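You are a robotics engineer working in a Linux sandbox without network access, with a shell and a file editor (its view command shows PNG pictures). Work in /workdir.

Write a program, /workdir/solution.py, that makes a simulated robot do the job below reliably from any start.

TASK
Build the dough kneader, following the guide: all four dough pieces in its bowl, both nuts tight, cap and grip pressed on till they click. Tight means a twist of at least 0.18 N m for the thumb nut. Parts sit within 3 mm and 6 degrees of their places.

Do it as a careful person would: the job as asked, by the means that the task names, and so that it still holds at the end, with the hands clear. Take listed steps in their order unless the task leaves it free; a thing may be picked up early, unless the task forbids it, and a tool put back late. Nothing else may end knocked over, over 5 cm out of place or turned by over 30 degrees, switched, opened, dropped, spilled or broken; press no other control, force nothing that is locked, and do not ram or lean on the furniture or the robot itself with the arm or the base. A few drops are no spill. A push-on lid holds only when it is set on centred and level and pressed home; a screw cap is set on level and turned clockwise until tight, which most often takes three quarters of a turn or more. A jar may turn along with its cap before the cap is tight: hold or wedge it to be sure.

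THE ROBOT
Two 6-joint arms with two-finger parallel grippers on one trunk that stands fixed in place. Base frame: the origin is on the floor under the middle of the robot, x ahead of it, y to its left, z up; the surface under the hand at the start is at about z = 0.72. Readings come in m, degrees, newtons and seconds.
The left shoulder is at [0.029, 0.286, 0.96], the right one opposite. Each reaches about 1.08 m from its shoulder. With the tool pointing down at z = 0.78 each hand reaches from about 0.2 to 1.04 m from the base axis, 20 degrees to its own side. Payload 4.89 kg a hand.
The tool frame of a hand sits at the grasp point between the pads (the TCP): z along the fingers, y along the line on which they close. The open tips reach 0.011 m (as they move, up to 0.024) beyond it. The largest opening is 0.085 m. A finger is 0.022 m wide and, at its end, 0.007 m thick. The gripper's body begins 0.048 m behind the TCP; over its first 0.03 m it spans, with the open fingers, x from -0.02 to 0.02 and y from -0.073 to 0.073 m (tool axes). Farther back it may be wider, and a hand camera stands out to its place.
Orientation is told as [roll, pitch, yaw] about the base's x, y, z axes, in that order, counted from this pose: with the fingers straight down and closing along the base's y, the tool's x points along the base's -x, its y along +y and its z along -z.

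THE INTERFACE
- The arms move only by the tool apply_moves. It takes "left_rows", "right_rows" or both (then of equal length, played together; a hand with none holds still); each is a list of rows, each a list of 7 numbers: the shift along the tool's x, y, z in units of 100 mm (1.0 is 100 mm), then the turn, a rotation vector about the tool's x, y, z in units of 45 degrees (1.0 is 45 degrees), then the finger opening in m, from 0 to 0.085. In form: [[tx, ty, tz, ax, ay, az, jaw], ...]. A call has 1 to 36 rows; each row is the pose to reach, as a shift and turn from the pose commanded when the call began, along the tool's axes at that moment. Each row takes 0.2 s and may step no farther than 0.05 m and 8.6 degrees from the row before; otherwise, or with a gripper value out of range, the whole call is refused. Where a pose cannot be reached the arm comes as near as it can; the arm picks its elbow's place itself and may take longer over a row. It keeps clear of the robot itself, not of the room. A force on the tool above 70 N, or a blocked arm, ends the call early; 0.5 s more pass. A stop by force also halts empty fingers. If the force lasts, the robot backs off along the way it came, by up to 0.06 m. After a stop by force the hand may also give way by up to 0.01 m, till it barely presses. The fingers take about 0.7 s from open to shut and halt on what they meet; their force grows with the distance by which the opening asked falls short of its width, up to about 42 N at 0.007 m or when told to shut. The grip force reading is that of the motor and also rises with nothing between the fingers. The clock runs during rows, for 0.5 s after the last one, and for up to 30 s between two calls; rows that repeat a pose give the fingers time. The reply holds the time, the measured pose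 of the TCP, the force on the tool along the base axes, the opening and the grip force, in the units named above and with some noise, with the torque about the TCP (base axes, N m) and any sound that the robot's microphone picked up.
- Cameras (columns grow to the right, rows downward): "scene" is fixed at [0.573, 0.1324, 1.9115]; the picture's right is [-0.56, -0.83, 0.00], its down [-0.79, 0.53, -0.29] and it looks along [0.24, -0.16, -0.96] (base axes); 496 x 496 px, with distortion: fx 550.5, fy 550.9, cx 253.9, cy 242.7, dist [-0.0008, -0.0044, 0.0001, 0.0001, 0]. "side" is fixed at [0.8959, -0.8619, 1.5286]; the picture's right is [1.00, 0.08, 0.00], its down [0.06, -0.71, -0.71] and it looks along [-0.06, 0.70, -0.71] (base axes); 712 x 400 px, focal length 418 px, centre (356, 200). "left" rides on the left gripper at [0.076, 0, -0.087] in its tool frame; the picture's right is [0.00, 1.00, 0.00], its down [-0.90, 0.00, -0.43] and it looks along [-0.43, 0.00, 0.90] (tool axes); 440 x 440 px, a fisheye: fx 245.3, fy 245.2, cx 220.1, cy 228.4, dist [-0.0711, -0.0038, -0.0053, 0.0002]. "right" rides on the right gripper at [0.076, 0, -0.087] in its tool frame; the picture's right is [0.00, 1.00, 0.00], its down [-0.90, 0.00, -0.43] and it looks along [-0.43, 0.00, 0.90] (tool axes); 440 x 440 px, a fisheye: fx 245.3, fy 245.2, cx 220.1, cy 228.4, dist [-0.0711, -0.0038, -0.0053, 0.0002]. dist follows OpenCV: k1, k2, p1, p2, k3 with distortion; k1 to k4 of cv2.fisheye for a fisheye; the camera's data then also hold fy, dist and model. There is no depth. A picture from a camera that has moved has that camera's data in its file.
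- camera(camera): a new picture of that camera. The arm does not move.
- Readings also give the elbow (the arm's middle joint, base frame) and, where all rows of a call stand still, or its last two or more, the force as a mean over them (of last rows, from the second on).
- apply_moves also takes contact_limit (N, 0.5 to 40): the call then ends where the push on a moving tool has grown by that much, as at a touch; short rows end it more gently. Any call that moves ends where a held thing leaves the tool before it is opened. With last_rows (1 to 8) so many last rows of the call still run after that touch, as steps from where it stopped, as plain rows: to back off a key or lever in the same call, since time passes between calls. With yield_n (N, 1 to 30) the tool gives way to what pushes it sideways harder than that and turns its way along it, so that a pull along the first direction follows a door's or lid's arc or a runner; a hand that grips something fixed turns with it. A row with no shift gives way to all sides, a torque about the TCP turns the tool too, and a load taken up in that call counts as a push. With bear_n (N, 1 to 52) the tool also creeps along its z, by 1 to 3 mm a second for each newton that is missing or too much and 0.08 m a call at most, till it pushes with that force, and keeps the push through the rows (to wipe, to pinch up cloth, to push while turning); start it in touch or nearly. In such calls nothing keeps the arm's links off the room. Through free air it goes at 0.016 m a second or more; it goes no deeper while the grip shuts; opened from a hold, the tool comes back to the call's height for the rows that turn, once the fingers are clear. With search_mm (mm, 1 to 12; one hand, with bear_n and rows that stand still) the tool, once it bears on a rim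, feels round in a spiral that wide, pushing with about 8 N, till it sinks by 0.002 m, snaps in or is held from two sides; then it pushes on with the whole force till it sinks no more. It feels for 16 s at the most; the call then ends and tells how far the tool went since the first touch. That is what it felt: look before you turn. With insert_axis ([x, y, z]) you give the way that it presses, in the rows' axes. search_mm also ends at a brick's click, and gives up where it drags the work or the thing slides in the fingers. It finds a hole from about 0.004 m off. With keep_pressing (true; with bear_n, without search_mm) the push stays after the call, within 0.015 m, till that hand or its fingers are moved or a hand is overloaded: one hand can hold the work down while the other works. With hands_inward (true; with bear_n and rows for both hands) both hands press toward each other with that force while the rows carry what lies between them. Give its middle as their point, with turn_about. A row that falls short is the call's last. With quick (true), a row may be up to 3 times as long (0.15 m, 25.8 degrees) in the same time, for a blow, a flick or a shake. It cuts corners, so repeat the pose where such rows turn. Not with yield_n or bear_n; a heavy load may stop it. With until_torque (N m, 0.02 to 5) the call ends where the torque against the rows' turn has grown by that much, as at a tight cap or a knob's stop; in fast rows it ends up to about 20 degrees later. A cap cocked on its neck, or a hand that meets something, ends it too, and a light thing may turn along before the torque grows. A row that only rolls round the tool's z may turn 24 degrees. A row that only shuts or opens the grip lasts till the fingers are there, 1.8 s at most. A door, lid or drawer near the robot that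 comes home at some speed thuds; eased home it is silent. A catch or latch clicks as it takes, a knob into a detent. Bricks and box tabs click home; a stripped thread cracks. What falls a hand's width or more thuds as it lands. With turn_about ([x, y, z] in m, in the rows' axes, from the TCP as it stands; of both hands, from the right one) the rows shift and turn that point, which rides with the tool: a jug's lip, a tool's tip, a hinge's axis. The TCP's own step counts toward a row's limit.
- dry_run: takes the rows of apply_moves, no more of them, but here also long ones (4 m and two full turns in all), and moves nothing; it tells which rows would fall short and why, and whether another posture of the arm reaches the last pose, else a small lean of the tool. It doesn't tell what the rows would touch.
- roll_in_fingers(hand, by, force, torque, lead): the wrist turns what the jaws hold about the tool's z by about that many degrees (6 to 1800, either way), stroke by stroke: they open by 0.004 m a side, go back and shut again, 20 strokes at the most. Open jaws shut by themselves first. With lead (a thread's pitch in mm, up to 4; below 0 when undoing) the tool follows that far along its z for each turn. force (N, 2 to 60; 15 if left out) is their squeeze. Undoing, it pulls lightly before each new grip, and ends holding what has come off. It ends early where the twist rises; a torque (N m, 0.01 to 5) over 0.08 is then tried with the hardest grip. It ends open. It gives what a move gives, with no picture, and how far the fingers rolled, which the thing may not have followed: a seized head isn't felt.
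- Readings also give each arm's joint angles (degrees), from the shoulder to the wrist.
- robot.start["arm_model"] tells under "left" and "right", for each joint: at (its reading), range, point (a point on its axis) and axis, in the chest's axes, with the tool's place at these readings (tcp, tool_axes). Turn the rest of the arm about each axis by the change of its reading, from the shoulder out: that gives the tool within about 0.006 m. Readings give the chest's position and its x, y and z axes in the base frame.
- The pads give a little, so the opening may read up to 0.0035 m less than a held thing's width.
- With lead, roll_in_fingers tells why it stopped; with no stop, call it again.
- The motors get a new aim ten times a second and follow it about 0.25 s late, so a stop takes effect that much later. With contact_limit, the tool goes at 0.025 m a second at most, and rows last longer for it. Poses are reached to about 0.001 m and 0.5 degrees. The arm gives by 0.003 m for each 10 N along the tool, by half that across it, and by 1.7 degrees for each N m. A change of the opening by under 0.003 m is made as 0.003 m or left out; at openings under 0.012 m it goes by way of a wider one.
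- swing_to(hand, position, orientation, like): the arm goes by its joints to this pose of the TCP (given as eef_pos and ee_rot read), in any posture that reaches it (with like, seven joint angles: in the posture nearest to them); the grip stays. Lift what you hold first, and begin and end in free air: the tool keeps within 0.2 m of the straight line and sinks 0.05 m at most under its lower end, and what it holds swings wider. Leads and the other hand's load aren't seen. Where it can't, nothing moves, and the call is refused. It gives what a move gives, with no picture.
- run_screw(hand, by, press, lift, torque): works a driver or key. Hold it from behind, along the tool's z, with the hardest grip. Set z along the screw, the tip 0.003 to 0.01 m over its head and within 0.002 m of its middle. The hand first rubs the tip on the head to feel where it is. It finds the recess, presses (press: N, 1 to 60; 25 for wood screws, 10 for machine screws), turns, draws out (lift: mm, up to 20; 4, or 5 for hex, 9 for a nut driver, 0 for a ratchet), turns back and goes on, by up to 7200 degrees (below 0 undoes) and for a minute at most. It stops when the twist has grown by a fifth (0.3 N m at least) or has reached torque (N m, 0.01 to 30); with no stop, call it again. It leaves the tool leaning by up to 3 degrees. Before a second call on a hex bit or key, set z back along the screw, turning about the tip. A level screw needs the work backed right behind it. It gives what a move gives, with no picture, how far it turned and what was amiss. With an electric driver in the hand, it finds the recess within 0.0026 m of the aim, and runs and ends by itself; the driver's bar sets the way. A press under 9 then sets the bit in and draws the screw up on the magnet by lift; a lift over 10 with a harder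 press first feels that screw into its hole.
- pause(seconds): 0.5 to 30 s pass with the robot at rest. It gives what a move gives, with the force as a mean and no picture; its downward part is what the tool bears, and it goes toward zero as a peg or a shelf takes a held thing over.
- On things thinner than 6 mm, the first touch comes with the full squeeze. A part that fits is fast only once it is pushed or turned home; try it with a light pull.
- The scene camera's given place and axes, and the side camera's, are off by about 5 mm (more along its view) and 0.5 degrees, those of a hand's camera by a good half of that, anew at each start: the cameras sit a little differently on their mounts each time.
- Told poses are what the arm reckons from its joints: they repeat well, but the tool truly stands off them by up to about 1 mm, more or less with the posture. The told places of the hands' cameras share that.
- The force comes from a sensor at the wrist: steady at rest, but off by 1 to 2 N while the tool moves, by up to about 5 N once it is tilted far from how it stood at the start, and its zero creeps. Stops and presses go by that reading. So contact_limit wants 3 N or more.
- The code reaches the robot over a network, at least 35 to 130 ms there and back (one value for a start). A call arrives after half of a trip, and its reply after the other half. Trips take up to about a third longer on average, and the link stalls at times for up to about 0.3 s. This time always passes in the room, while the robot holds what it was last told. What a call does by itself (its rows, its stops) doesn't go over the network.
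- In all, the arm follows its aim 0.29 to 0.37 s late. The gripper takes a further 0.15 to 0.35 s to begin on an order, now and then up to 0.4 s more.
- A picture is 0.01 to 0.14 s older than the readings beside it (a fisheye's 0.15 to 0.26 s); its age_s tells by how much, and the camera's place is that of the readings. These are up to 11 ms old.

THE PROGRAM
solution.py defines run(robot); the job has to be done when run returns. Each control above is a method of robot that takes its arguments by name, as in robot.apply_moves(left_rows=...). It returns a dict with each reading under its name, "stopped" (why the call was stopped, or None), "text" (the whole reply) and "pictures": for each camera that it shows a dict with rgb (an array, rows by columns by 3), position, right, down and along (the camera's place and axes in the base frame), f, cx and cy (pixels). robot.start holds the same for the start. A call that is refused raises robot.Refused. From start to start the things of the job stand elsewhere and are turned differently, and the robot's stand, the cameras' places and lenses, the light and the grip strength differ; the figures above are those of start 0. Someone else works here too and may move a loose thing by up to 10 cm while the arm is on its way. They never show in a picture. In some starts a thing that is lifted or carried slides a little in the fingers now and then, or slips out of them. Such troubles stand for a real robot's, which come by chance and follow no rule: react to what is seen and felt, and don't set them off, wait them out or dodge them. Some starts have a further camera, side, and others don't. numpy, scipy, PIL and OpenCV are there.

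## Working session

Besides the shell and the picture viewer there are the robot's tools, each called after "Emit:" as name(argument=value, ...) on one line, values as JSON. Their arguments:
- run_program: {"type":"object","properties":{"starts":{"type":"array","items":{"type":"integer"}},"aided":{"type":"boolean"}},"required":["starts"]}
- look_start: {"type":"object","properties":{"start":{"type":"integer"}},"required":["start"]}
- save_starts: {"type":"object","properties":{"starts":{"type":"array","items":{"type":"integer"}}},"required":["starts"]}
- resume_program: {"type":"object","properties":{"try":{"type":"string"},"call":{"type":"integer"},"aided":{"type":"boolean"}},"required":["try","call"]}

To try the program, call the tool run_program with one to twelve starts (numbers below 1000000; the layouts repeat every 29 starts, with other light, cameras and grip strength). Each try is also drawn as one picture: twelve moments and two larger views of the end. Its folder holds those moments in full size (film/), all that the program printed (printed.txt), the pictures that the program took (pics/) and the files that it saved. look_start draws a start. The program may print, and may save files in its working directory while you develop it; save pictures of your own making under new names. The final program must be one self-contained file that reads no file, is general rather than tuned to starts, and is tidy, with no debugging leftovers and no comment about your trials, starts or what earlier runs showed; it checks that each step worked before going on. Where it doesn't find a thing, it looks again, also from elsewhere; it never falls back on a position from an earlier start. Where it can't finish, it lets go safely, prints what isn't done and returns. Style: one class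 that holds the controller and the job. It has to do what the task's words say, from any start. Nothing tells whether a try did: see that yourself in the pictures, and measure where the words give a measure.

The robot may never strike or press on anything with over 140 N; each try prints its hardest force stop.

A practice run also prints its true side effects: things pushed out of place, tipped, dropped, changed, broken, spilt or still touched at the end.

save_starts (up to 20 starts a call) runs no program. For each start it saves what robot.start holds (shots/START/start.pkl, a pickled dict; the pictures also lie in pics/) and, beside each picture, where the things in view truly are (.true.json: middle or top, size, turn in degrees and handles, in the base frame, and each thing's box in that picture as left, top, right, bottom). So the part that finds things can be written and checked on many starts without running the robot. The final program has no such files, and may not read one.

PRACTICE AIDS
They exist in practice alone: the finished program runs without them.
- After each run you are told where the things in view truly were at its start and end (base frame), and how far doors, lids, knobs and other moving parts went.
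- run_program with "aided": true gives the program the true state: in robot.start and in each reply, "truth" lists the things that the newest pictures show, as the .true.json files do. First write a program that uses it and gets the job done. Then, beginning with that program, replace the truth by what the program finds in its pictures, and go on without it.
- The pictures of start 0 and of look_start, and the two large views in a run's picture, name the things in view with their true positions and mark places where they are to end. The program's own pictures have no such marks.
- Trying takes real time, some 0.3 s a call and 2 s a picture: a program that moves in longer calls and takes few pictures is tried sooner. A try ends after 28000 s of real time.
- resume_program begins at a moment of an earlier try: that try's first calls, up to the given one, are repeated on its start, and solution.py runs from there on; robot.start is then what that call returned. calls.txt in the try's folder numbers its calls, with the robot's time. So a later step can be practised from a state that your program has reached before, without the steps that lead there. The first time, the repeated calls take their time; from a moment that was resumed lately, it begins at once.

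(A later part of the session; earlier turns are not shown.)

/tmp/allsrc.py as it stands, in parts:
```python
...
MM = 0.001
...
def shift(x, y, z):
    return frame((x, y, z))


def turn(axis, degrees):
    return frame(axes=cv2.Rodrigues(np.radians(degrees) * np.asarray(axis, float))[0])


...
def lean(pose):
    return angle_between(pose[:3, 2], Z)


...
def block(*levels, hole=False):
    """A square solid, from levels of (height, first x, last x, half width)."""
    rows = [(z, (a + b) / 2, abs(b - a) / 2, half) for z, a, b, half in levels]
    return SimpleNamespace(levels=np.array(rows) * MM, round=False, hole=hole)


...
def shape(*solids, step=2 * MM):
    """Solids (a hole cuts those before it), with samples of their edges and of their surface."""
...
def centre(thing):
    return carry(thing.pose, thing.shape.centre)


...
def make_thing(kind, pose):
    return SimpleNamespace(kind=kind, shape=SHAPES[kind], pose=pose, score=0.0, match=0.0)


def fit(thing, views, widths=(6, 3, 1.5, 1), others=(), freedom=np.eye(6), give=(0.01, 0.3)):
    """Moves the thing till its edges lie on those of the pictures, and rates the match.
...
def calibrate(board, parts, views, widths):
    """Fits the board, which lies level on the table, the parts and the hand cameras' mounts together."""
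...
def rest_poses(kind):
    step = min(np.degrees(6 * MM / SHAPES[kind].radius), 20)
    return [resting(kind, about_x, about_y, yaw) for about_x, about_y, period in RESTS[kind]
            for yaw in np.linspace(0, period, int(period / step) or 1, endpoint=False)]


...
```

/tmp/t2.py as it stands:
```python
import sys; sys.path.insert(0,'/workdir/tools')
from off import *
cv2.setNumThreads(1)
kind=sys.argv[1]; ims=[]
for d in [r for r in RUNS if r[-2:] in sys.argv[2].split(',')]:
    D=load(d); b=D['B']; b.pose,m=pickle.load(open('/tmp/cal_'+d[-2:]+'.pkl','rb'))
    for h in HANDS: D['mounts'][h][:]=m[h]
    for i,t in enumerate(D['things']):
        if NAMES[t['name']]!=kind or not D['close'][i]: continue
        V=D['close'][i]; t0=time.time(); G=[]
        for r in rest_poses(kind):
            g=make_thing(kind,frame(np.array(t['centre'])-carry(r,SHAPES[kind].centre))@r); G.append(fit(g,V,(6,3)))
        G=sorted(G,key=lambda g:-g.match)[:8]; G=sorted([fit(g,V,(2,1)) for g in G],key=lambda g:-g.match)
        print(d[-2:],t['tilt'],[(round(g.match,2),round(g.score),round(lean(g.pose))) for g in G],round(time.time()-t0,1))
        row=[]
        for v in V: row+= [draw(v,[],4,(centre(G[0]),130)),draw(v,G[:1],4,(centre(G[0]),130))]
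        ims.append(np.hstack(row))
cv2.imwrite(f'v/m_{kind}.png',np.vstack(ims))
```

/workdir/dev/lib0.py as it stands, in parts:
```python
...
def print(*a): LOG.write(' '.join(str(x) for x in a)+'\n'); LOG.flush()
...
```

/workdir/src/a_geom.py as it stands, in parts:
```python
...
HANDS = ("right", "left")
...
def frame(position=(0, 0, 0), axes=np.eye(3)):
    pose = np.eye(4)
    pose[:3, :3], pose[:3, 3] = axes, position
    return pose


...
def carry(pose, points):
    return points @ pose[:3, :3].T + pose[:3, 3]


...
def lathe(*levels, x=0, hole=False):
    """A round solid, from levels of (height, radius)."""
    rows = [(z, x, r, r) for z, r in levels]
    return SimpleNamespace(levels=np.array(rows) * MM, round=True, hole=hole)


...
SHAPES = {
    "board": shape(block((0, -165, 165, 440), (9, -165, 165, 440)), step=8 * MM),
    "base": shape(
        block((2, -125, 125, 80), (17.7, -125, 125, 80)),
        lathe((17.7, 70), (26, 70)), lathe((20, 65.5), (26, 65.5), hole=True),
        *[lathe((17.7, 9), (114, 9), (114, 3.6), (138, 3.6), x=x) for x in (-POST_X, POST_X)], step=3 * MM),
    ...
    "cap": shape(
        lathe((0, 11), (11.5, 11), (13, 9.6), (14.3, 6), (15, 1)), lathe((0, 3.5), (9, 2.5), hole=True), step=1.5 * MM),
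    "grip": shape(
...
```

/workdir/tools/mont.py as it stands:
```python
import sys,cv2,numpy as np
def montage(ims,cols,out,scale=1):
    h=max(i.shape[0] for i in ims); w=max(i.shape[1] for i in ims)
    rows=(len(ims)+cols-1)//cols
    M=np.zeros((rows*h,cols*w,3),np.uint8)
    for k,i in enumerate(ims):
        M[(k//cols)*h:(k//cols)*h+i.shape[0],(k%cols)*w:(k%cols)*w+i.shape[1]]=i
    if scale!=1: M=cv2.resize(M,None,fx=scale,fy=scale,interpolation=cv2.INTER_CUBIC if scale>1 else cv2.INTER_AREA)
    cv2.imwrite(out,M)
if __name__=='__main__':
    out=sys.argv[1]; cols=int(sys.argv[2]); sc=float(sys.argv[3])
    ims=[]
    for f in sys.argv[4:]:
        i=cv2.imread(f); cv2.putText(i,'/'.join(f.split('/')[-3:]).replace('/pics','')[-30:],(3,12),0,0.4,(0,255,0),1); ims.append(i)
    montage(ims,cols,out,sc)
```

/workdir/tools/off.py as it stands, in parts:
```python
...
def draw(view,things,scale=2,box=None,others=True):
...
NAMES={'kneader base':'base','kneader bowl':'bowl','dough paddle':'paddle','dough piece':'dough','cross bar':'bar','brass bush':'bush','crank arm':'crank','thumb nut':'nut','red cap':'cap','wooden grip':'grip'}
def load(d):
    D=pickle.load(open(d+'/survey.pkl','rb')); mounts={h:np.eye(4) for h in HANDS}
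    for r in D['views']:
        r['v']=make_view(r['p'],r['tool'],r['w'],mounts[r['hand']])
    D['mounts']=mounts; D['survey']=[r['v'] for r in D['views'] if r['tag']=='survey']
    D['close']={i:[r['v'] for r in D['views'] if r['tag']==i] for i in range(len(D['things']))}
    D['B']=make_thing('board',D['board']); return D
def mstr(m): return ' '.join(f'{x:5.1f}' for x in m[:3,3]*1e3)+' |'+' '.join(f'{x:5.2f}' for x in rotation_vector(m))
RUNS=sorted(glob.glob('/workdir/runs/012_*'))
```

View /workdir/v/m_nut.png

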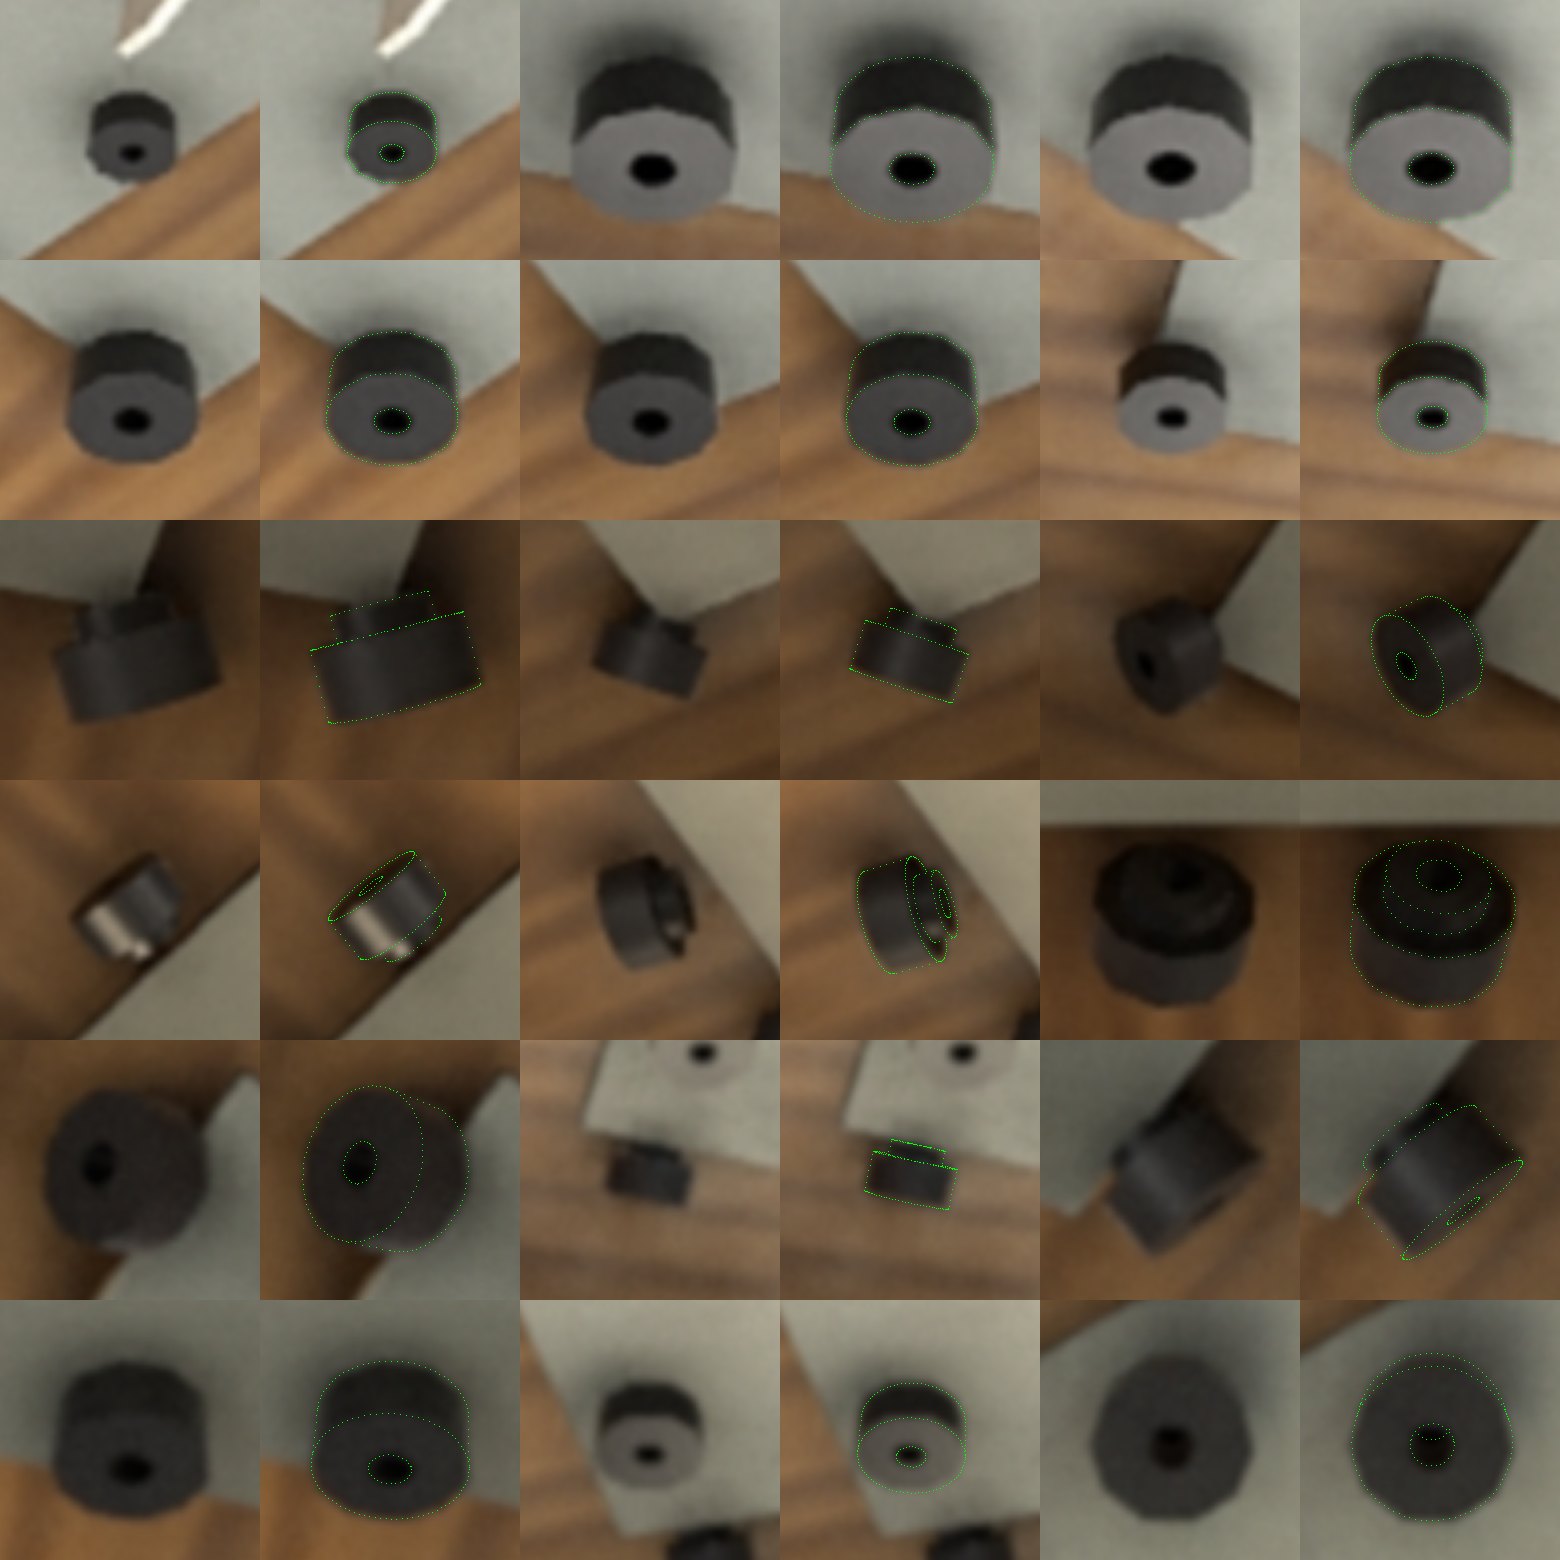

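View /workdir/v/m_cap.png

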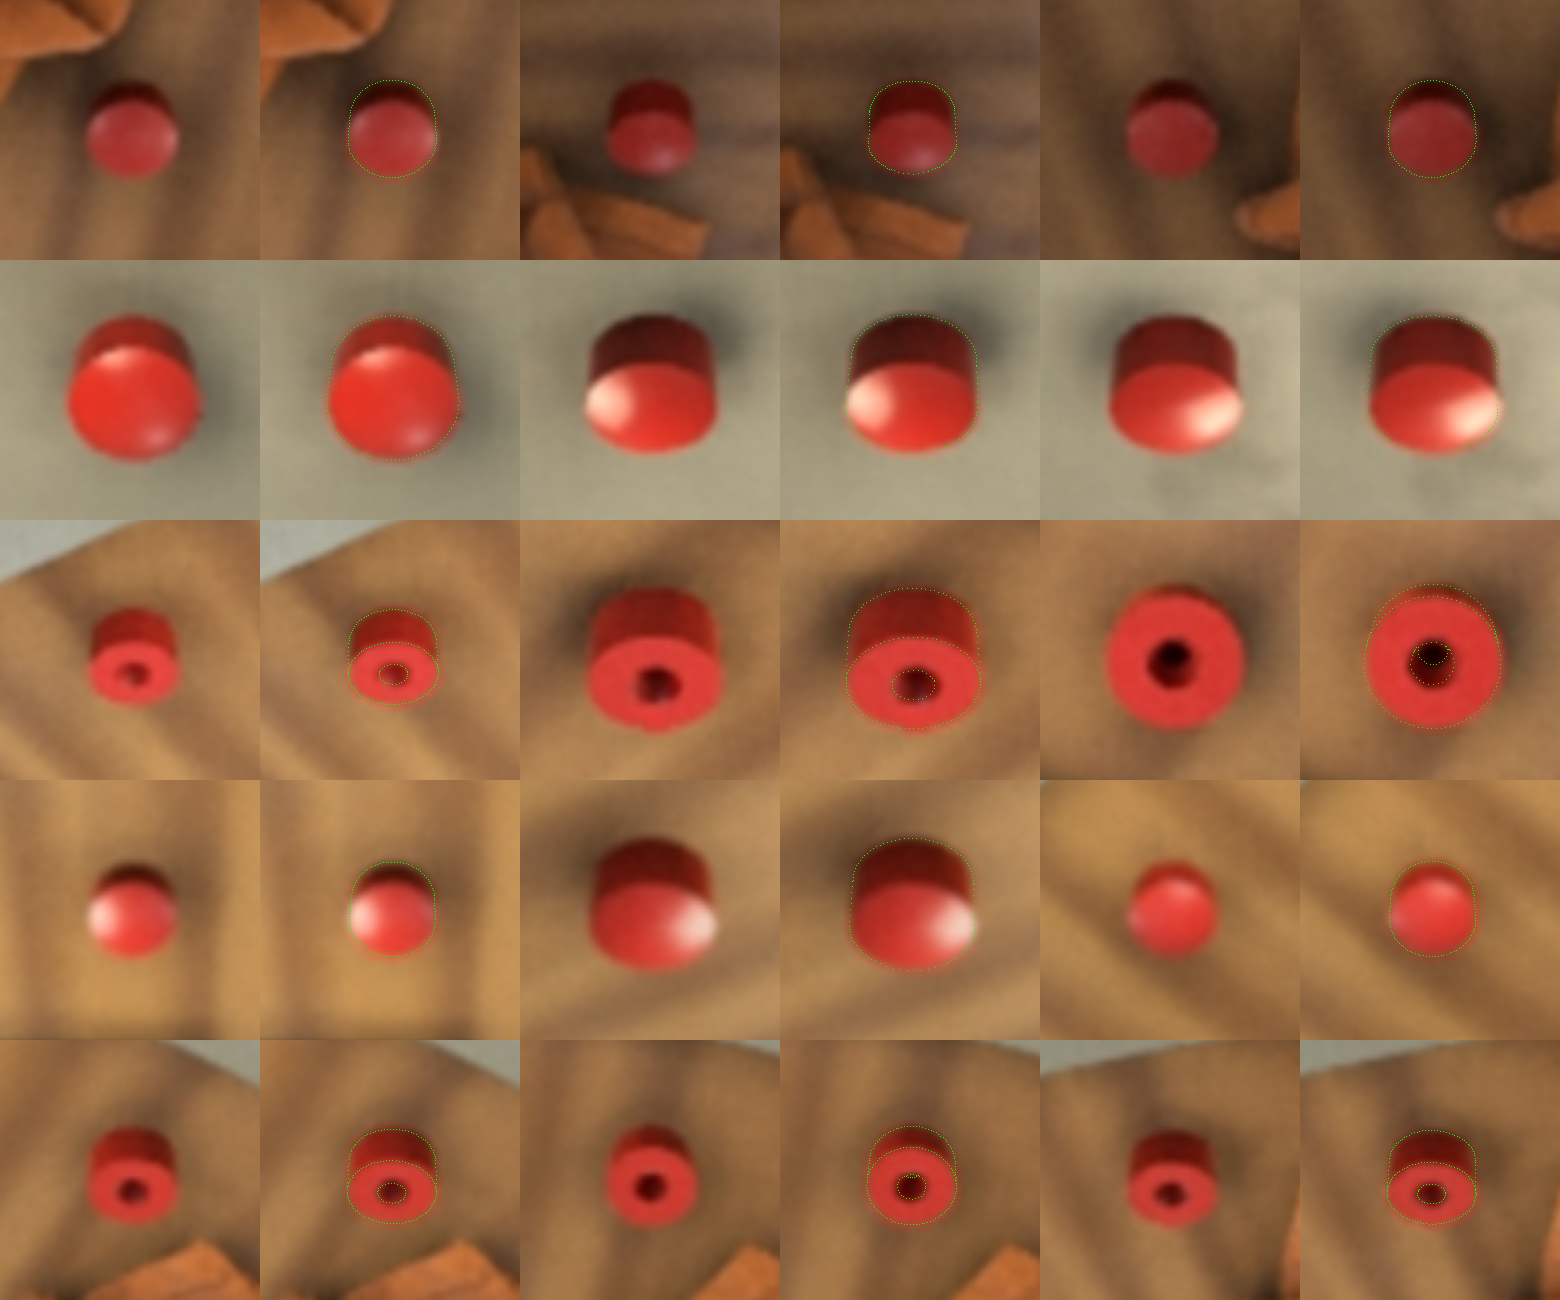

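```bash
cd /workdir && sed -i 's/round(g.match,2)/round(float(g.match),2)/' /tmp/t2.py; export OMP_NUM_THREADS=1 OPENBLAS_NUM_THREADS=1; python3 /tmp/t2.py grip 34,44,29,30,31,53 > /tmp/o1 & python3 /tmp/t2.py bush 34,44,43,55,30,52; wait; cat /tmp/o1
```

```text
30 60 [(0.48, 189, 59), (0.48, 188, 59), (0.48, 186, 59), (0.48, 187, 59), (0.27, 16, 56), (0.21, -39, 94), (0.2, -41, 91), (0.2, -43, 95)] 2.0
34 60 [(0.57, 282, 60), (0.57, 281, 60), (0.56, 281, 60), (0.56, 278, 60), (0.27, 18, 59), (0.27, 14, 59), (0.25, -3, 63), (0.19, -58, 95)] 2.0
43 60 [(0.53, 218, 60), (0.53, 217, 60), (0.53, 217, 60), (0.49, 199, 60), (0.34, 82, 57), (0.2, -66, 165), (0.2, -48, 53), (0.19, -54, 55)] 2.0
44 0 [(0.59, 302, 1), (0.22, -31, 166), (0.22, -27, 65), (0.19, -55, 64), (0.18, -75, 98), (0.18, -66, 60), (0.17, -78, 95), (0.17, -76, 64)] 2.0
52 0 [(0.65, 369, 1), (0.24, -10, 67), (0.23, -15, 65), (0.22, -33, 167), (0.22, -29, 65), (0.22, -30, 65), (0.18, -67, 60), (0.16, -86, 98)] 2.0
55 0 [(0.66, 378, 1), (0.24, -8, 57), (0.23, -18, 60), (0.22, -22, 64), (0.2, -46, 66), (0.19, -72, 178), (0.18, -70, 91), (0.17, -71, 91)] 1.9
29 86 [(0.54, 182, 87), (0.54, 180, 87), (0.53, 180, 87), (0.53, 179, 87), (0.3, 28, 89), (0.29, 23, 86), (0.29, 20, 87), (0.27, 14, 83)] 0.7
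30 85 [(0.54, 172, 85), (0.54, 171, 86), (0.54, 171, 85), (0.54, 170, 85), (0.39, 77, 87), (0.38, 76, 87), (0.36, 60, 87), (0.35, 54, 92)] 0.6
31 85 [(0.46, 119, 85), (0.45, 118, 85), (0.45, 117, 85), (0.45, 117, 85), (0.31, 34, 81), (0.27, 13, 86), (0.26, 5, 89), (0.25, -2, 89)] 0.6
34 86 [(0.52, 126, 86), (0.52, 126, 86), (0.51, 125, 86), (0.51, 124, 86), (0.31, 31, 86), (0.29, 24, 86), (0.28, 19, 87), (0.27, 8, 81)] 0.7
44 85 [(0.45, 119, 84), (0.45, 115, 84), (0.45, 115, 84), (0.37, 66, 70), (0.34, 58, 86), (0.34, 58, 86), (0.34, 57, 86), (0.3, 28, 78)] 0.7
53 87 [(0.5, 140, 86), (0.5, 139, 87), (0.49, 133, 86), (0.41, 89, 81), (0.38, 73, 94), (0.33, 50, 84), (0.33, 49, 86), (0.29, 26, 87)] 0.6
```

View /workdir/v/m_grip.png

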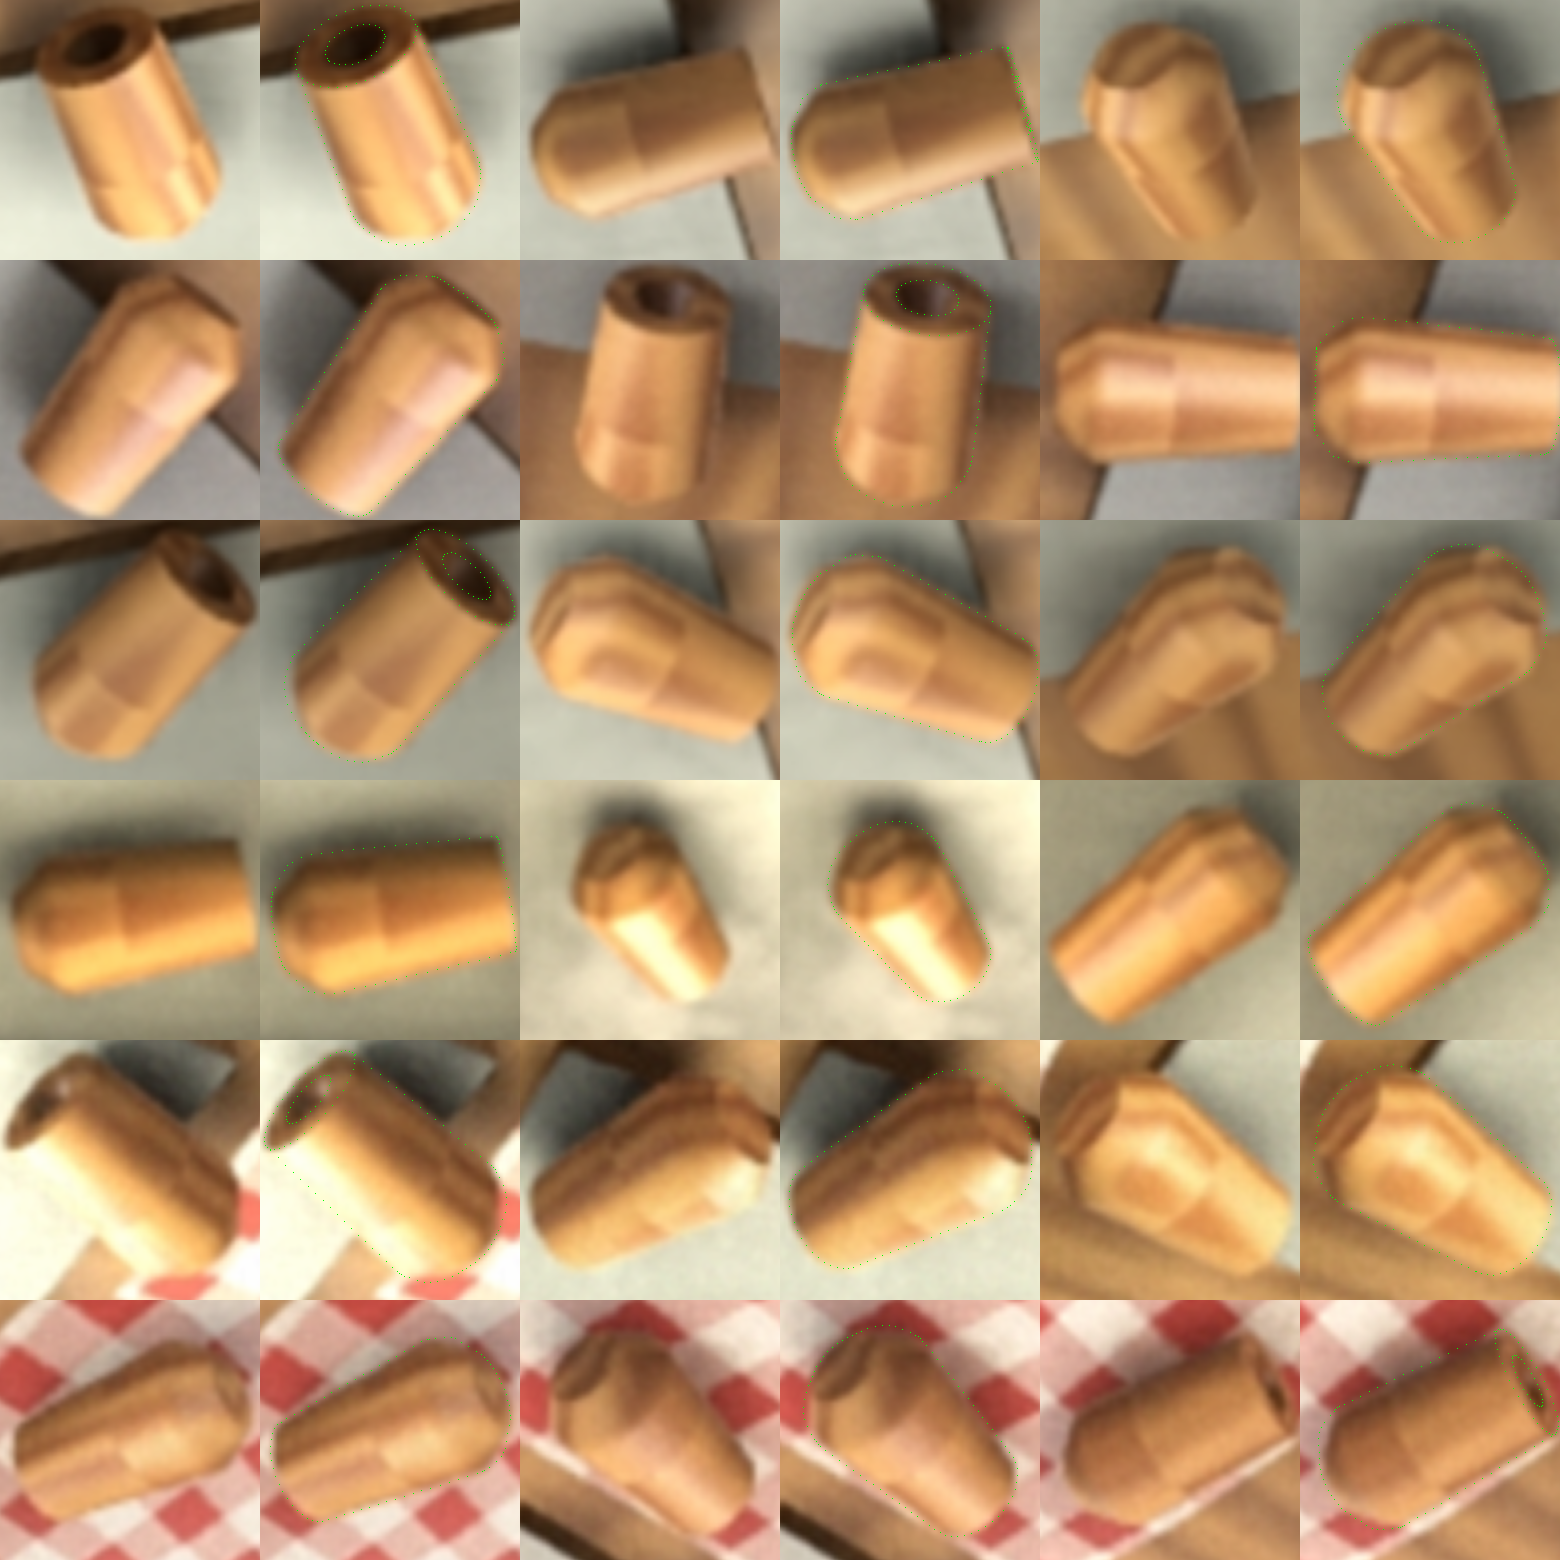

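View /workdir/v/m_bush.png

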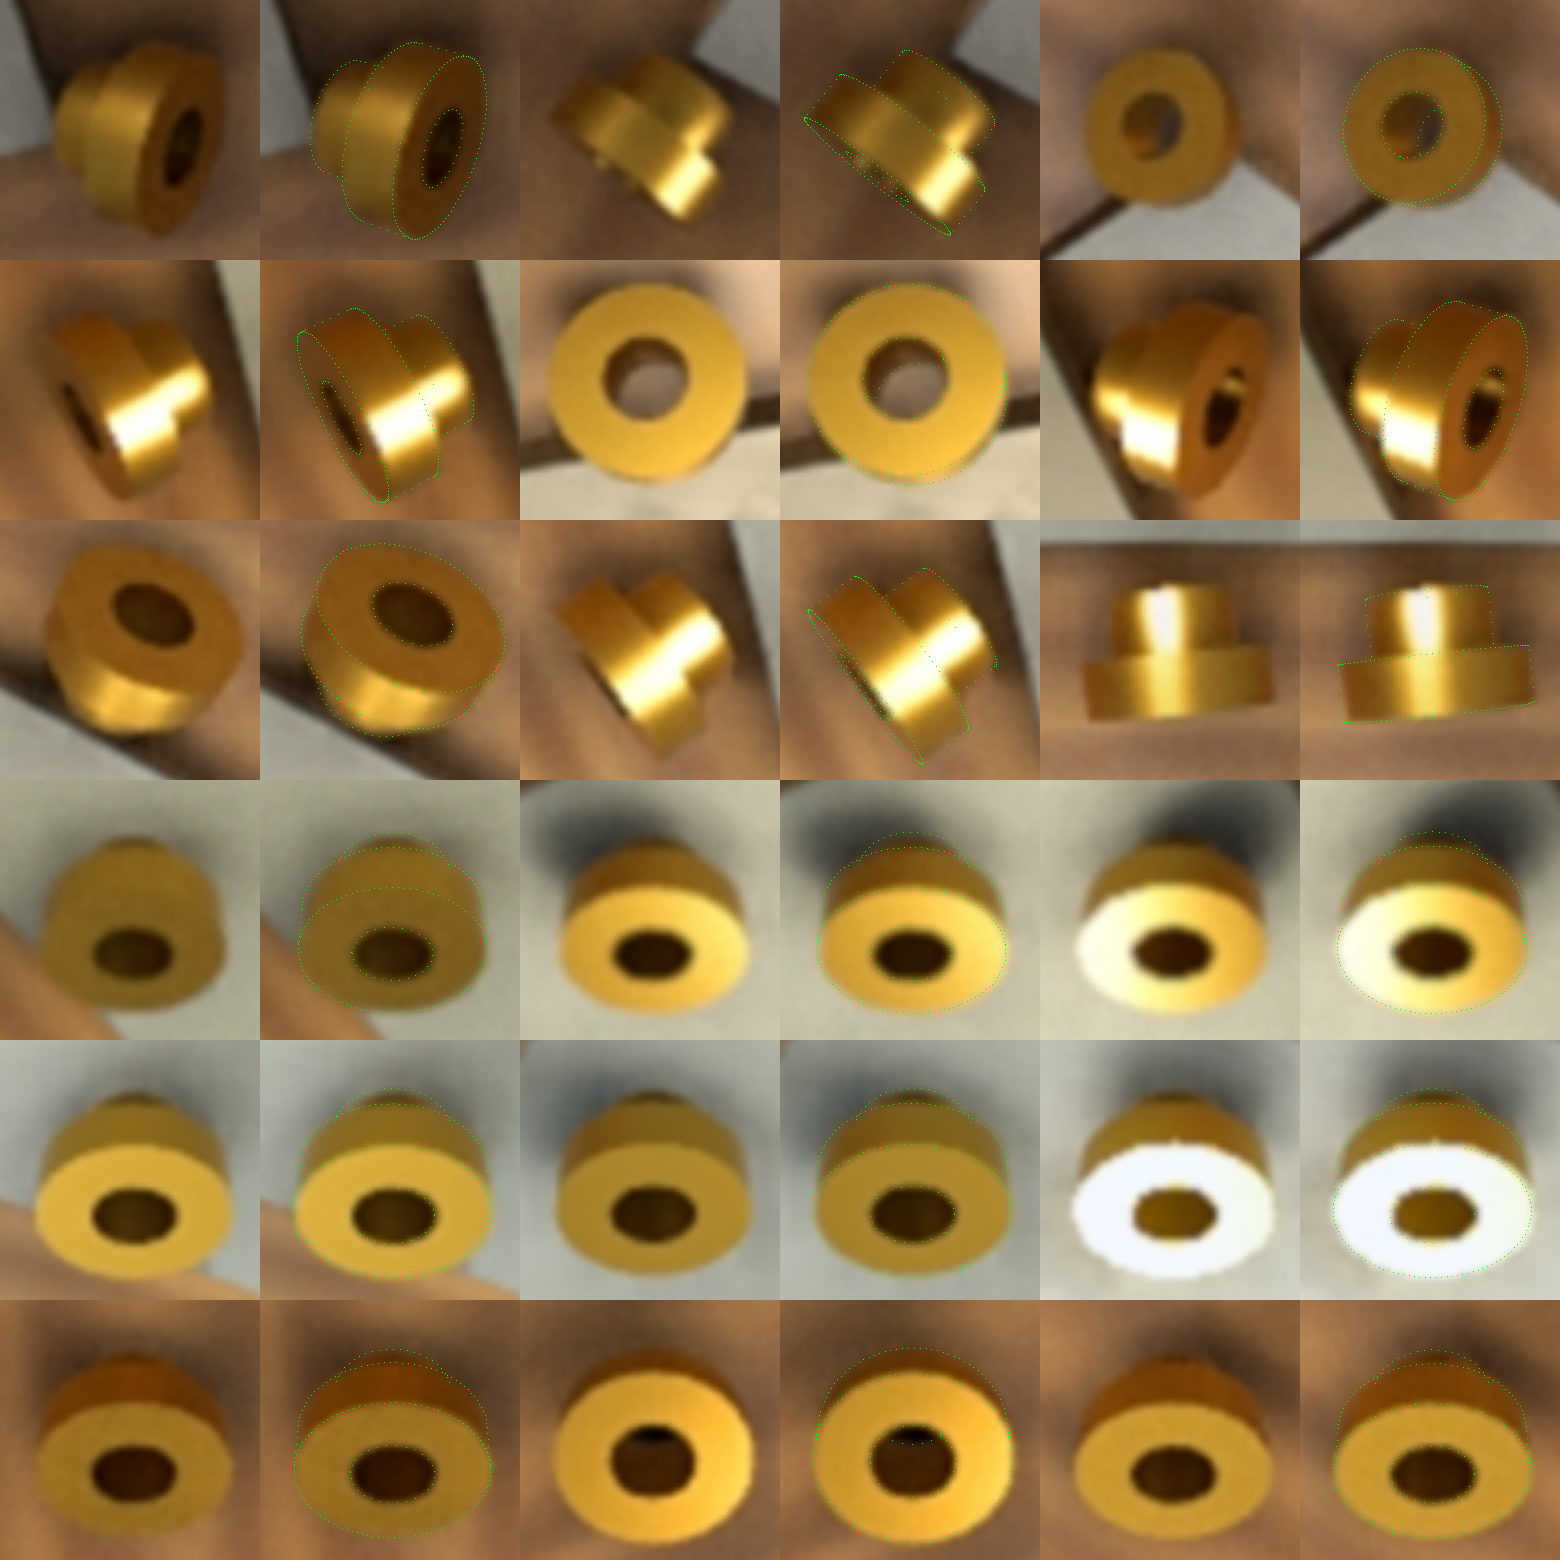

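```bash
cd /workdir && python3 - <<'E'
s=open('src/a_geom.py').read()
s=s.replace("lathe((0, 11), (11.5, 11), (13, 9.6), (14.3, 6), (15, 1))","lathe((0, 11), (12.7, 11), (14.2, 6.5), (15, 1))")
open('src/a_geom.py','w').write(s)
E
cat > /tmp/t3.py <<'E'
import sys; sys.path.insert(0,'/workdir/tools')
from off import *
cv2.setNumThreads(1)
for d in RUNS[int(sys.argv[1])::2]:
    D=load(d); b=D['B']; b.pose,m=pickle.load(open('/tmp/cal_'+d[-2:]+'.pkl','rb'))
    for h in HANDS: D['mounts'][h][:]=m[h]
    det=[make_thing(k,p) for k,p in pickle.load(open('/tmp/det_'+d[-2:]+'.pkl','rb'))]
    P=[]
    for i,t in enumerate(D['things']):
        kind=NAMES[t['name']]; V=D['close'][i]
        if kind in('nut','bush','cap','grip'):
            G=[fit(make_thing(kind,frame(np.array(t['centre'])-carry(r,SHAPES[kind].centre))@r),V,(6,3)) for r in rest_poses(kind)]
            G=sorted(G,key=lambda g:-g.match)[:5]; P.append(max([fit(g,V,(2,1)) for g in G],key=lambda g:g.match))
        else: P.append(min((x for x in det if x.kind==kind),key=lambda x:np.linalg.norm(centre(x)-t['centre'])))
    t0=time.time()
    old={h:D['mounts'][h].copy() for h in HANDS}
    calibrate(b,P,[r['v'] for r in D['views']],(2,1.5,1))
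    print(d[-2:],round(time.time()-t0),[mstr(old[h])+' -> '+mstr(D['mounts'][h]) for h in HANDS])
    print('   ',' '.join(f"{p.kind}{np.round((centre(p)-t['centre'])*1e3,1).tolist()}" for p,t in zip(P,D['things']) if p.kind!='dough'))
    pickle.dump((b.pose,D['mounts'],[(p.kind,p.pose) for p in P]),open('/tmp/cal2_'+d[-2:]+'.pkl','wb'))
E
export OMP_NUM_THREADS=1 OPENBLAS_NUM_THREADS=1; python3 /tmp/t3.py 0 > /tmp/o1 & python3 /tmp/t3.py 1; wait; cat /tmp/o1
```

```text
30 9 [' -0.1   0.5   0.3 |-0.15 -0.14 -0.38 ->  -0.4   1.2   0.5 |-0.10 -0.07 -0.35', '  0.0   0.0   0.0 | 0.00  0.00  0.00 ->   0.0   0.0   0.0 | 0.00  0.00  0.00']
    base[0.2, -0.6, 0.9] bowl[-0.1, -0.7, 1.1] paddle[0.3, -1.2, 0.9] bar[0.1, -1.0, 0.5] bush[0.7, -1.6, -0.1] crank[0.4, -1.2, 0.0] nut[0.8, -0.7, 0.4] nut[0.1, -1.1, 0.4] cap[-0.1, -1.5, 0.3] grip[-0.3, -1.3, 0.9]
34 8 ['  1.7  -0.2   0.3 |-0.23  0.09 -0.07 ->   1.3  -1.5   0.5 |-0.40  0.15 -0.05', '  0.4  -2.2  -3.5 | 0.04  0.08 -0.07 ->   0.2  -2.7  -3.5 | 0.02  0.12  0.01']
    base[-2.1, -0.7, 2.0] bowl[0.2, -0.0, 0.8] paddle[0.8, 0.4, 0.7] bar[0.4, 0.3, 0.8] bush[0.6, 0.5, 0.6] crank[0.7, 1.1, 0.9] nut[0.5, 0.4, 0.6] nut[0.9, 0.2, 1.3] cap[0.6, 0.3, 0.9] grip[0.4, -0.1, 1.0]
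38 8 [' -0.9  -0.7   5.9 | 0.11 -0.05 -0.03 ->  -0.9  -0.6   6.3 | 0.16 -0.07  0.01', ' -0.9  -0.2  -0.0 |-0.13 -0.09 -0.26 ->  -0.7   0.7   0.6 | 0.04 -0.13 -0.26']
    base[0.5, 0.3, 1.7] bowl[0.2, -0.6, 1.5] paddle[0.9, 0.5, 1.1] bar[0.6, 0.3, 0.9] bush[1.2, 0.3, 1.5] crank[1.4, 1.0, 0.4] nut[0.6, 0.2, 1.3] nut[0.6, 0.2, 1.1] cap[1.0, 0.4, 0.8] grip[0.0, -0.8, 0.5]
43 7 [' -0.4   1.4   4.1 |-0.16  0.16 -0.11 ->  -1.1   1.5   3.9 |-0.16  0.30 -0.14', '  1.9  -3.5  -1.6 | 0.06 -0.21 -0.40 ->   1.8  -3.5  -1.4 | 0.14 -0.22 -0.40']
    base[-1.9, -0.7, 1.3] bowl[1.5, -0.2, -0.4] paddle[-0.9, -1.2, 1.1] bar[-0.9, -1.3, 0.7] bush[-0.5, -1.0, 0.6] crank[-0.8, -1.1, 0.4] nut[-1.0, -1.4, 1.0] nut[-1.0, -1.3, 1.0] cap[-0.7, -1.5, 3.7] grip[0.6, -0.1, 1.0]
52 8 ['  0.8  -1.9   2.7 |-0.08 -0.12 -0.01 ->   0.3  -1.6   2.5 |-0.12 -0.07  0.06', '  2.5  -0.9  -1.8 | 0.02 -0.16 -0.06 ->   2.8  -0.4  -1.2 | 0.11 -0.21 -0.15']
    base[-0.4, 0.5, 0.6] bowl[-0.3, -0.1, 1.1] paddle[-0.4, 0.8, 1.0] bar[-0.5, 0.8, 0.9] bush[-0.5, 0.9, 1.6] crank[-0.4, 1.3, 0.5] nut[-0.4, 0.3, 1.1] nut[-0.8, 0.8, 1.1] cap[-0.6, 1.0, 1.1] grip[0.1, 0.3, 0.5]
55 8 [' -1.2   3.1   1.0 |-0.25  0.14 -0.25 ->  -1.8   3.0   1.0 |-0.28  0.27 -0.36', '  1.9   1.2   1.5 |-0.02  0.07  0.36 ->   1.5   0.1   2.2 |-0.11  0.08  0.41']
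    base[-2.3, -0.1, 1.2] bowl[-0.5, -0.6, 0.1] paddle[-2.3, 0.2, 0.7] bar[-2.7, 0.2, 0.6] bush[-2.8, 0.3, 1.8] crank[-2.4, -0.2, 0.8] nut[-2.2, 1.1, -0.9] nut[-2.5, 0.3, 0.6] cap[-2.6, 0.8, 1.8] grip[-0.4, -0.4, 0.2]
29 8 ['  2.2   1.3   0.2 | 0.13  0.13  0.03 ->   1.8   1.3   0.6 | 0.20  0.18  0.08', ' -1.3  -0.7  -4.2 |-0.03 -0.16  0.22 ->  -2.0  -1.1  -4.0 |-0.03 -0.05  0.34']
    base[-0.0, -0.2, 0.8] bowl[0.2, -0.3, -0.1] paddle[1.6, -1.0, 0.9] bar[1.5, -1.0, 0.7] bush[1.7, -0.4, 1.5] crank[2.0, -0.7, 0.2] nut[1.6, -1.1, 0.6] nut[1.4, -0.4, 0.7] cap[1.6, -1.0, 0.8] grip[-0.8, 0.8, 1.1]
31 8 ['  2.2   2.3  -0.7 |-0.05  0.04 -0.15 ->   1.6   2.6  -0.8 |-0.04  0.15 -0.14', ' -0.3  -2.0  -0.5 | 0.08 -0.19  0.11 ->  -1.0  -1.6  -0.1 | 0.16 -0.11  0.12']
    base[-1.1, 0.2, 1.0] bowl[0.0, -0.4, 0.8] paddle[-1.4, 0.1, 1.2] bar[-1.2, 0.2, 0.7] bush[-1.5, 0.7, 1.2] crank[-1.2, -0.0, 0.7] nut[-1.2, 0.0, 0.8] nut[-1.0, 0.3, 1.2] cap[-1.2, -0.1, 0.7] grip[0.5, 0.1, 0.6]
36 7 ['  2.8   2.0  -4.1 |-0.27 -0.08  0.11 ->   2.0   1.8  -4.3 |-0.35  0.03  0.10', '  0.4   1.9   4.6 |-0.13 -0.15  0.09 ->   0.1   1.1   4.8 |-0.29 -0.10  0.04']
    base[-2.2, 0.0, 1.9] bowl[0.3, 0.9, 0.5] paddle[-1.5, -0.4, 0.1] bar[-1.9, -0.3, 0.3] bush[-1.7, 0.0, 0.9] crank[-1.0, 0.4, 0.3] nut[-1.4, -0.5, -0.2] nut[-1.9, -0.5, 0.1] cap[-1.9, 0.1, 0.3] grip[0.5, 0.7, 0.6]
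40 8 ['  3.9   1.9   2.3 |-0.12 -0.11 -0.48 ->   3.5   2.3   2.4 |-0.09 -0.08 -0.47', ' -0.1  -4.0   5.3 |-0.16 -0.18 -0.08 ->  -0.3  -4.7   5.4 |-0.23 -0.14 -0.09']
    base[0.7, -0.4, 1.1] bowl[0.6, 0.1, 1.0] paddle[0.9, -0.5, 0.8] bar[0.5, -0.4, 0.4] bush[0.6, -0.8, -0.1] crank[1.3, -0.4, 0.2] nut[0.7, -0.6, 0.4] nut[0.5, -0.6, 0.4] cap[0.6, -0.4, 0.5] grip[0.3, 0.5, 0.6]
44 7 ['  1.4   0.4  -6.4 | 0.10  0.06 -0.53 ->   1.1  -1.2  -6.1 |-0.04  0.09 -0.50', '  1.8   2.4   2.9 |-0.29  0.25 -0.25 ->   1.7   1.8   3.3 |-0.28  0.27 -0.15']
    base[-0.6, 1.8, 1.2] bowl[-0.7, -1.1, 1.3] paddle[0.7, 1.5, 0.6] bar[0.4, 1.4, 0.6] bush[0.3, 1.4, 1.2] crank[0.2, 1.9, 0.6] nut[0.4, 1.4, 0.9] nut[0.4, 1.3, 0.7] cap[0.6, 1.5, 0.5] grip[-0.3, -1.0, 1.2]
53 8 ['  3.7  -1.9   1.1 |-0.00 -0.04 -0.05 ->   3.1  -1.5   1.1 | 0.01  0.03 -0.04', ' -1.5   0.9 -11.7 | 0.04  0.30 -0.21 ->  -2.1   0.3 -12.3 |-0.10  0.39 -0.24']
    base[-0.6, -0.2, 1.1] bowl[0.0, 0.5, 0.7] paddle[-0.9, -0.6, 1.2] bar[-0.8, -0.6, 0.6] bush[-1.2, -0.1, 1.1] crank[-0.5, -0.9, 0.1] nut[-1.0, -1.2, 0.8] nut[-0.8, -0.7, 0.7] cap[-1.0, -0.8, 0.7] grip[0.0, 1.0, 0.3]
```

```bash
cd /workdir && cat > /tmp/dims.py <<'E'
import sys; sys.path.insert(0,'/workdir/tools')
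from off import *
cv2.setNumThreads(1)
def bl(s,a,b,c,d,e,f,g,h): return block((a,12*s,b*s,h),(c,12*s,d*s,h),(e,f*s,g*s,h))
PAR={
'cap':([11,12.7,14.2,3.5,2.5],lambda r,w,d,h0,h1: shape(lathe((0,r),(w,r),(d,6.5),(15,1)),lathe((0,h0),(9,h1),hole=True),step=1.5*MM)),
'nut':([8.9,5,13.9,18,3.8],lambda a,b,c,d,e: shape(lathe((0,a),(b,a),(b,c),(d,c)),lathe((0,e),(d,e),hole=True))),
'bush':([10.9,11,17,21,8.7,7.3],lambda a,b,c,d,e,f: shape(lathe((0,a),(b,a),(b,c),(d,c)),lathe((0,e),(d,f),hole=True))),
'grip':([11,36,13.4,43,7.7,5.4],lambda a,b,c,d,e,f: shape(lathe((0,a),(b,c),(d,e)),lathe((0,f),(22,3.6),hole=True))),
'crank':([13,75.7,13,14.7,5,3.4,35.5,61.5],lambda a,b,c,d,e,f,g,h: shape(block((0,-a,b,c),(d,-a,b,c)),block((0,-e,e,e),(d,-e,e,e),hole=True),lathe((d,f),(g,f),x=h))),
'bar':([122,20,12,11.7,4.6,106],lambda a,b,c,d,e,f: shape(block((0,-a,a,b),(c,-a,a,b)),lathe((0,d),(c,d),hole=True),*[lathe((0,e),(c,e),x=x,hole=True) for x in (-f,f)],step=3*MM)),
'bowl':([62,80,84,4.5,59.5,81.5,3.5,19.5],lambda a,b,c,d,e,f,g,h: shape(lathe((0,a),(b,c)),lathe((d,e),(b,f),hole=True),lathe((d,g),(h,g)),step=3*MM)),
'base':([2,125,80,17.7,70,26,65.5,20,9,114,3.6,138,106],lambda a,b,c,d,e,f,g,h,i,j,k,l,m: shape(block((a,-b,b,c),(d,-b,b,c)),lathe((d,e),(f,e)),lathe((h,g),(f,g),hole=True),*[lathe((d,i),(j,i),(j,k),(l,k),x=x) for x in (-m,m)],step=3*MM)),
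'paddle':([16,18,12.8,7.1,112.6,4.4,127.7,2.1,136,2.5,52.6,17.2,55.3,39.7,47.6,59.4,2.3],lambda a,b,c,d,e,f,g,h,i,*r: shape(lathe((0,a),(b,c),(b,d),(e,d)),bl(1,*r),bl(-1,*r),block((e,-f,f,f),(g,-f,f,f)),lathe((g,h),(i,h)))),
}
kinds=sys.argv[1].split(','); DATA={k:[] for k in kinds}
for d in RUNS:
    D=load(d); _,m,P=pickle.load(open('/tmp/cal2_'+d[-2:]+'.pkl','rb'))
    for h in HANDS: D['mounts'][h][:]=m[h]
    for i,(k,p) in enumerate(P):
        if k in kinds and D['close'][i]:
            if k=='cap' and D['things'][i]['tilt']>90 and lean(p)<90: p=p@shift(0,0,0.012)@turn(X,180)
            DATA[k].append((p,D['close'][i]))
for k in kinds:
    x,f=PAR[k]; x=list(x)
    def val(x,keep=False):
        S=f(*x); tot=0
        for n,(p,V) in enumerate(DATA[k]):
            t=make_thing(k,p); t.shape=S; fit(t,V,(1.5,1) if keep else (1,)); tot+=t.match
            if keep: DATA[k][n]=(t.pose,V)
        return tot/len(DATA[k])
    val(x,True); best=val(x); b0=best
    for st in (0.6,0.3):
        for i in range(len(x)):
            for s in (st,-st):
                n=0
                while n<4:
                    y=list(x); y[i]=round(y[i]+s,2); v=val(y)
                    if v>best+0.0007: best,x=v,y; n+=1
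                    else: break
                if n: break
        val(x,True); best=val(x)
    print(k,round(b0,3),round(best,3),PAR[k][0],'->',x,flush=True)
E
export OMP_NUM_THREADS=1 OPENBLAS_NUM_THREADS=1; python3 /tmp/dims.py base,cap,nut,bush,grip > /tmp/o1 & python3 /tmp/dims.py bowl,paddle,crank,bar; wait; cat /tmp/o1
```

```text
bowl 0.509 0.535 [62, 80, 84, 4.5, 59.5, 81.5, 3.5, 19.5] -> [62, 80, 84.9, 3.3, 59.5, 82.1, 2.9, 19.5]
paddle 0.515 0.526 [16, 18, 12.8, 7.1, 112.6, 4.4, 127.7, 2.1, 136, 2.5, 52.6, 17.2, 55.3, 39.7, 47.6, 59.4, 2.3] -> [16, 18, 12.8, 7.1, 113.2, 4.4, 125.3, 2.1, 135.4, 2.5, 52.6, 17.2, 55.3, 39.7, 47.6, 59.4, 2.6]
crank 0.533 0.561 [13, 75.7, 13, 14.7, 5, 3.4, 35.5, 61.5] -> [14.2, 74.8, 13, 14.1, 4.7, 3.4, 34.9, 60.9]
bar 0.696 0.703 [122, 20, 12, 11.7, 4.6, 106] -> [122, 20, 11.4, 11.7, 4.3, 106]
base 0.48 0.562 [2, 125, 80, 17.7, 70, 26, 65.5, 20, 9, 114, 3.6, 138, 106] -> [4.4, 123.8, 79.4, 17.7, 69.1, 26, 68.5, 16.4, 9, 114.6, 3.6, 138, 106]
cap 0.638 0.675 [11, 12.7, 14.2, 3.5, 2.5] -> [11, 11.5, 14.2, 3.8, 2.5]
nut 0.623 0.623 [8.9, 5, 13.9, 18, 3.8] -> [8.9, 5, 13.9, 18, 3.8]
bush 0.597 0.604 [10.9, 11, 17, 21, 8.7, 7.3] -> [10.3, 11, 17, 21, 8.1, 7.3]
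grip 0.507 0.51 [11, 36, 13.4, 43, 7.7, 5.4] -> [10.7, 36, 13.4, 43.3, 7.7, 5.7]
```

```bash
cd /workdir && cat > /tmp/t4.py <<'E'
import sys; sys.path.insert(0,'/workdir/tools')
from off import *
kind=sys.argv[1]; ims=[]
for d in [r for r in RUNS if r[-2:] in sys.argv[2].split(',')]:
    D=load(d); _,m,P=pickle.load(open('/tmp/cal2_'+d[-2:]+'.pkl','rb'))
    for h in HANDS: D['mounts'][h][:]=m[h]
    for i,(k,p) in enumerate(P):
        if k!=kind: continue
        V=D['close'][i]; t=fit(make_thing(k,p),V,(3,2,1)); print(t.match,(centre(t)-D['things'][i]['centre'])*1e3)
        ims.append(np.hstack([draw(v,[t],3,(centre(t),390)) for v in V[:2]]))
cv2.imwrite(f'v/m.png',np.vstack(ims))
E
python3 /tmp/t4.py base 34,44
```

```text
0.4503096273380172 [-0.11266722  0.07700362  0.95806561]
0.42025866816167445 [ 0.25764894  2.3319264  -0.15356641]
```

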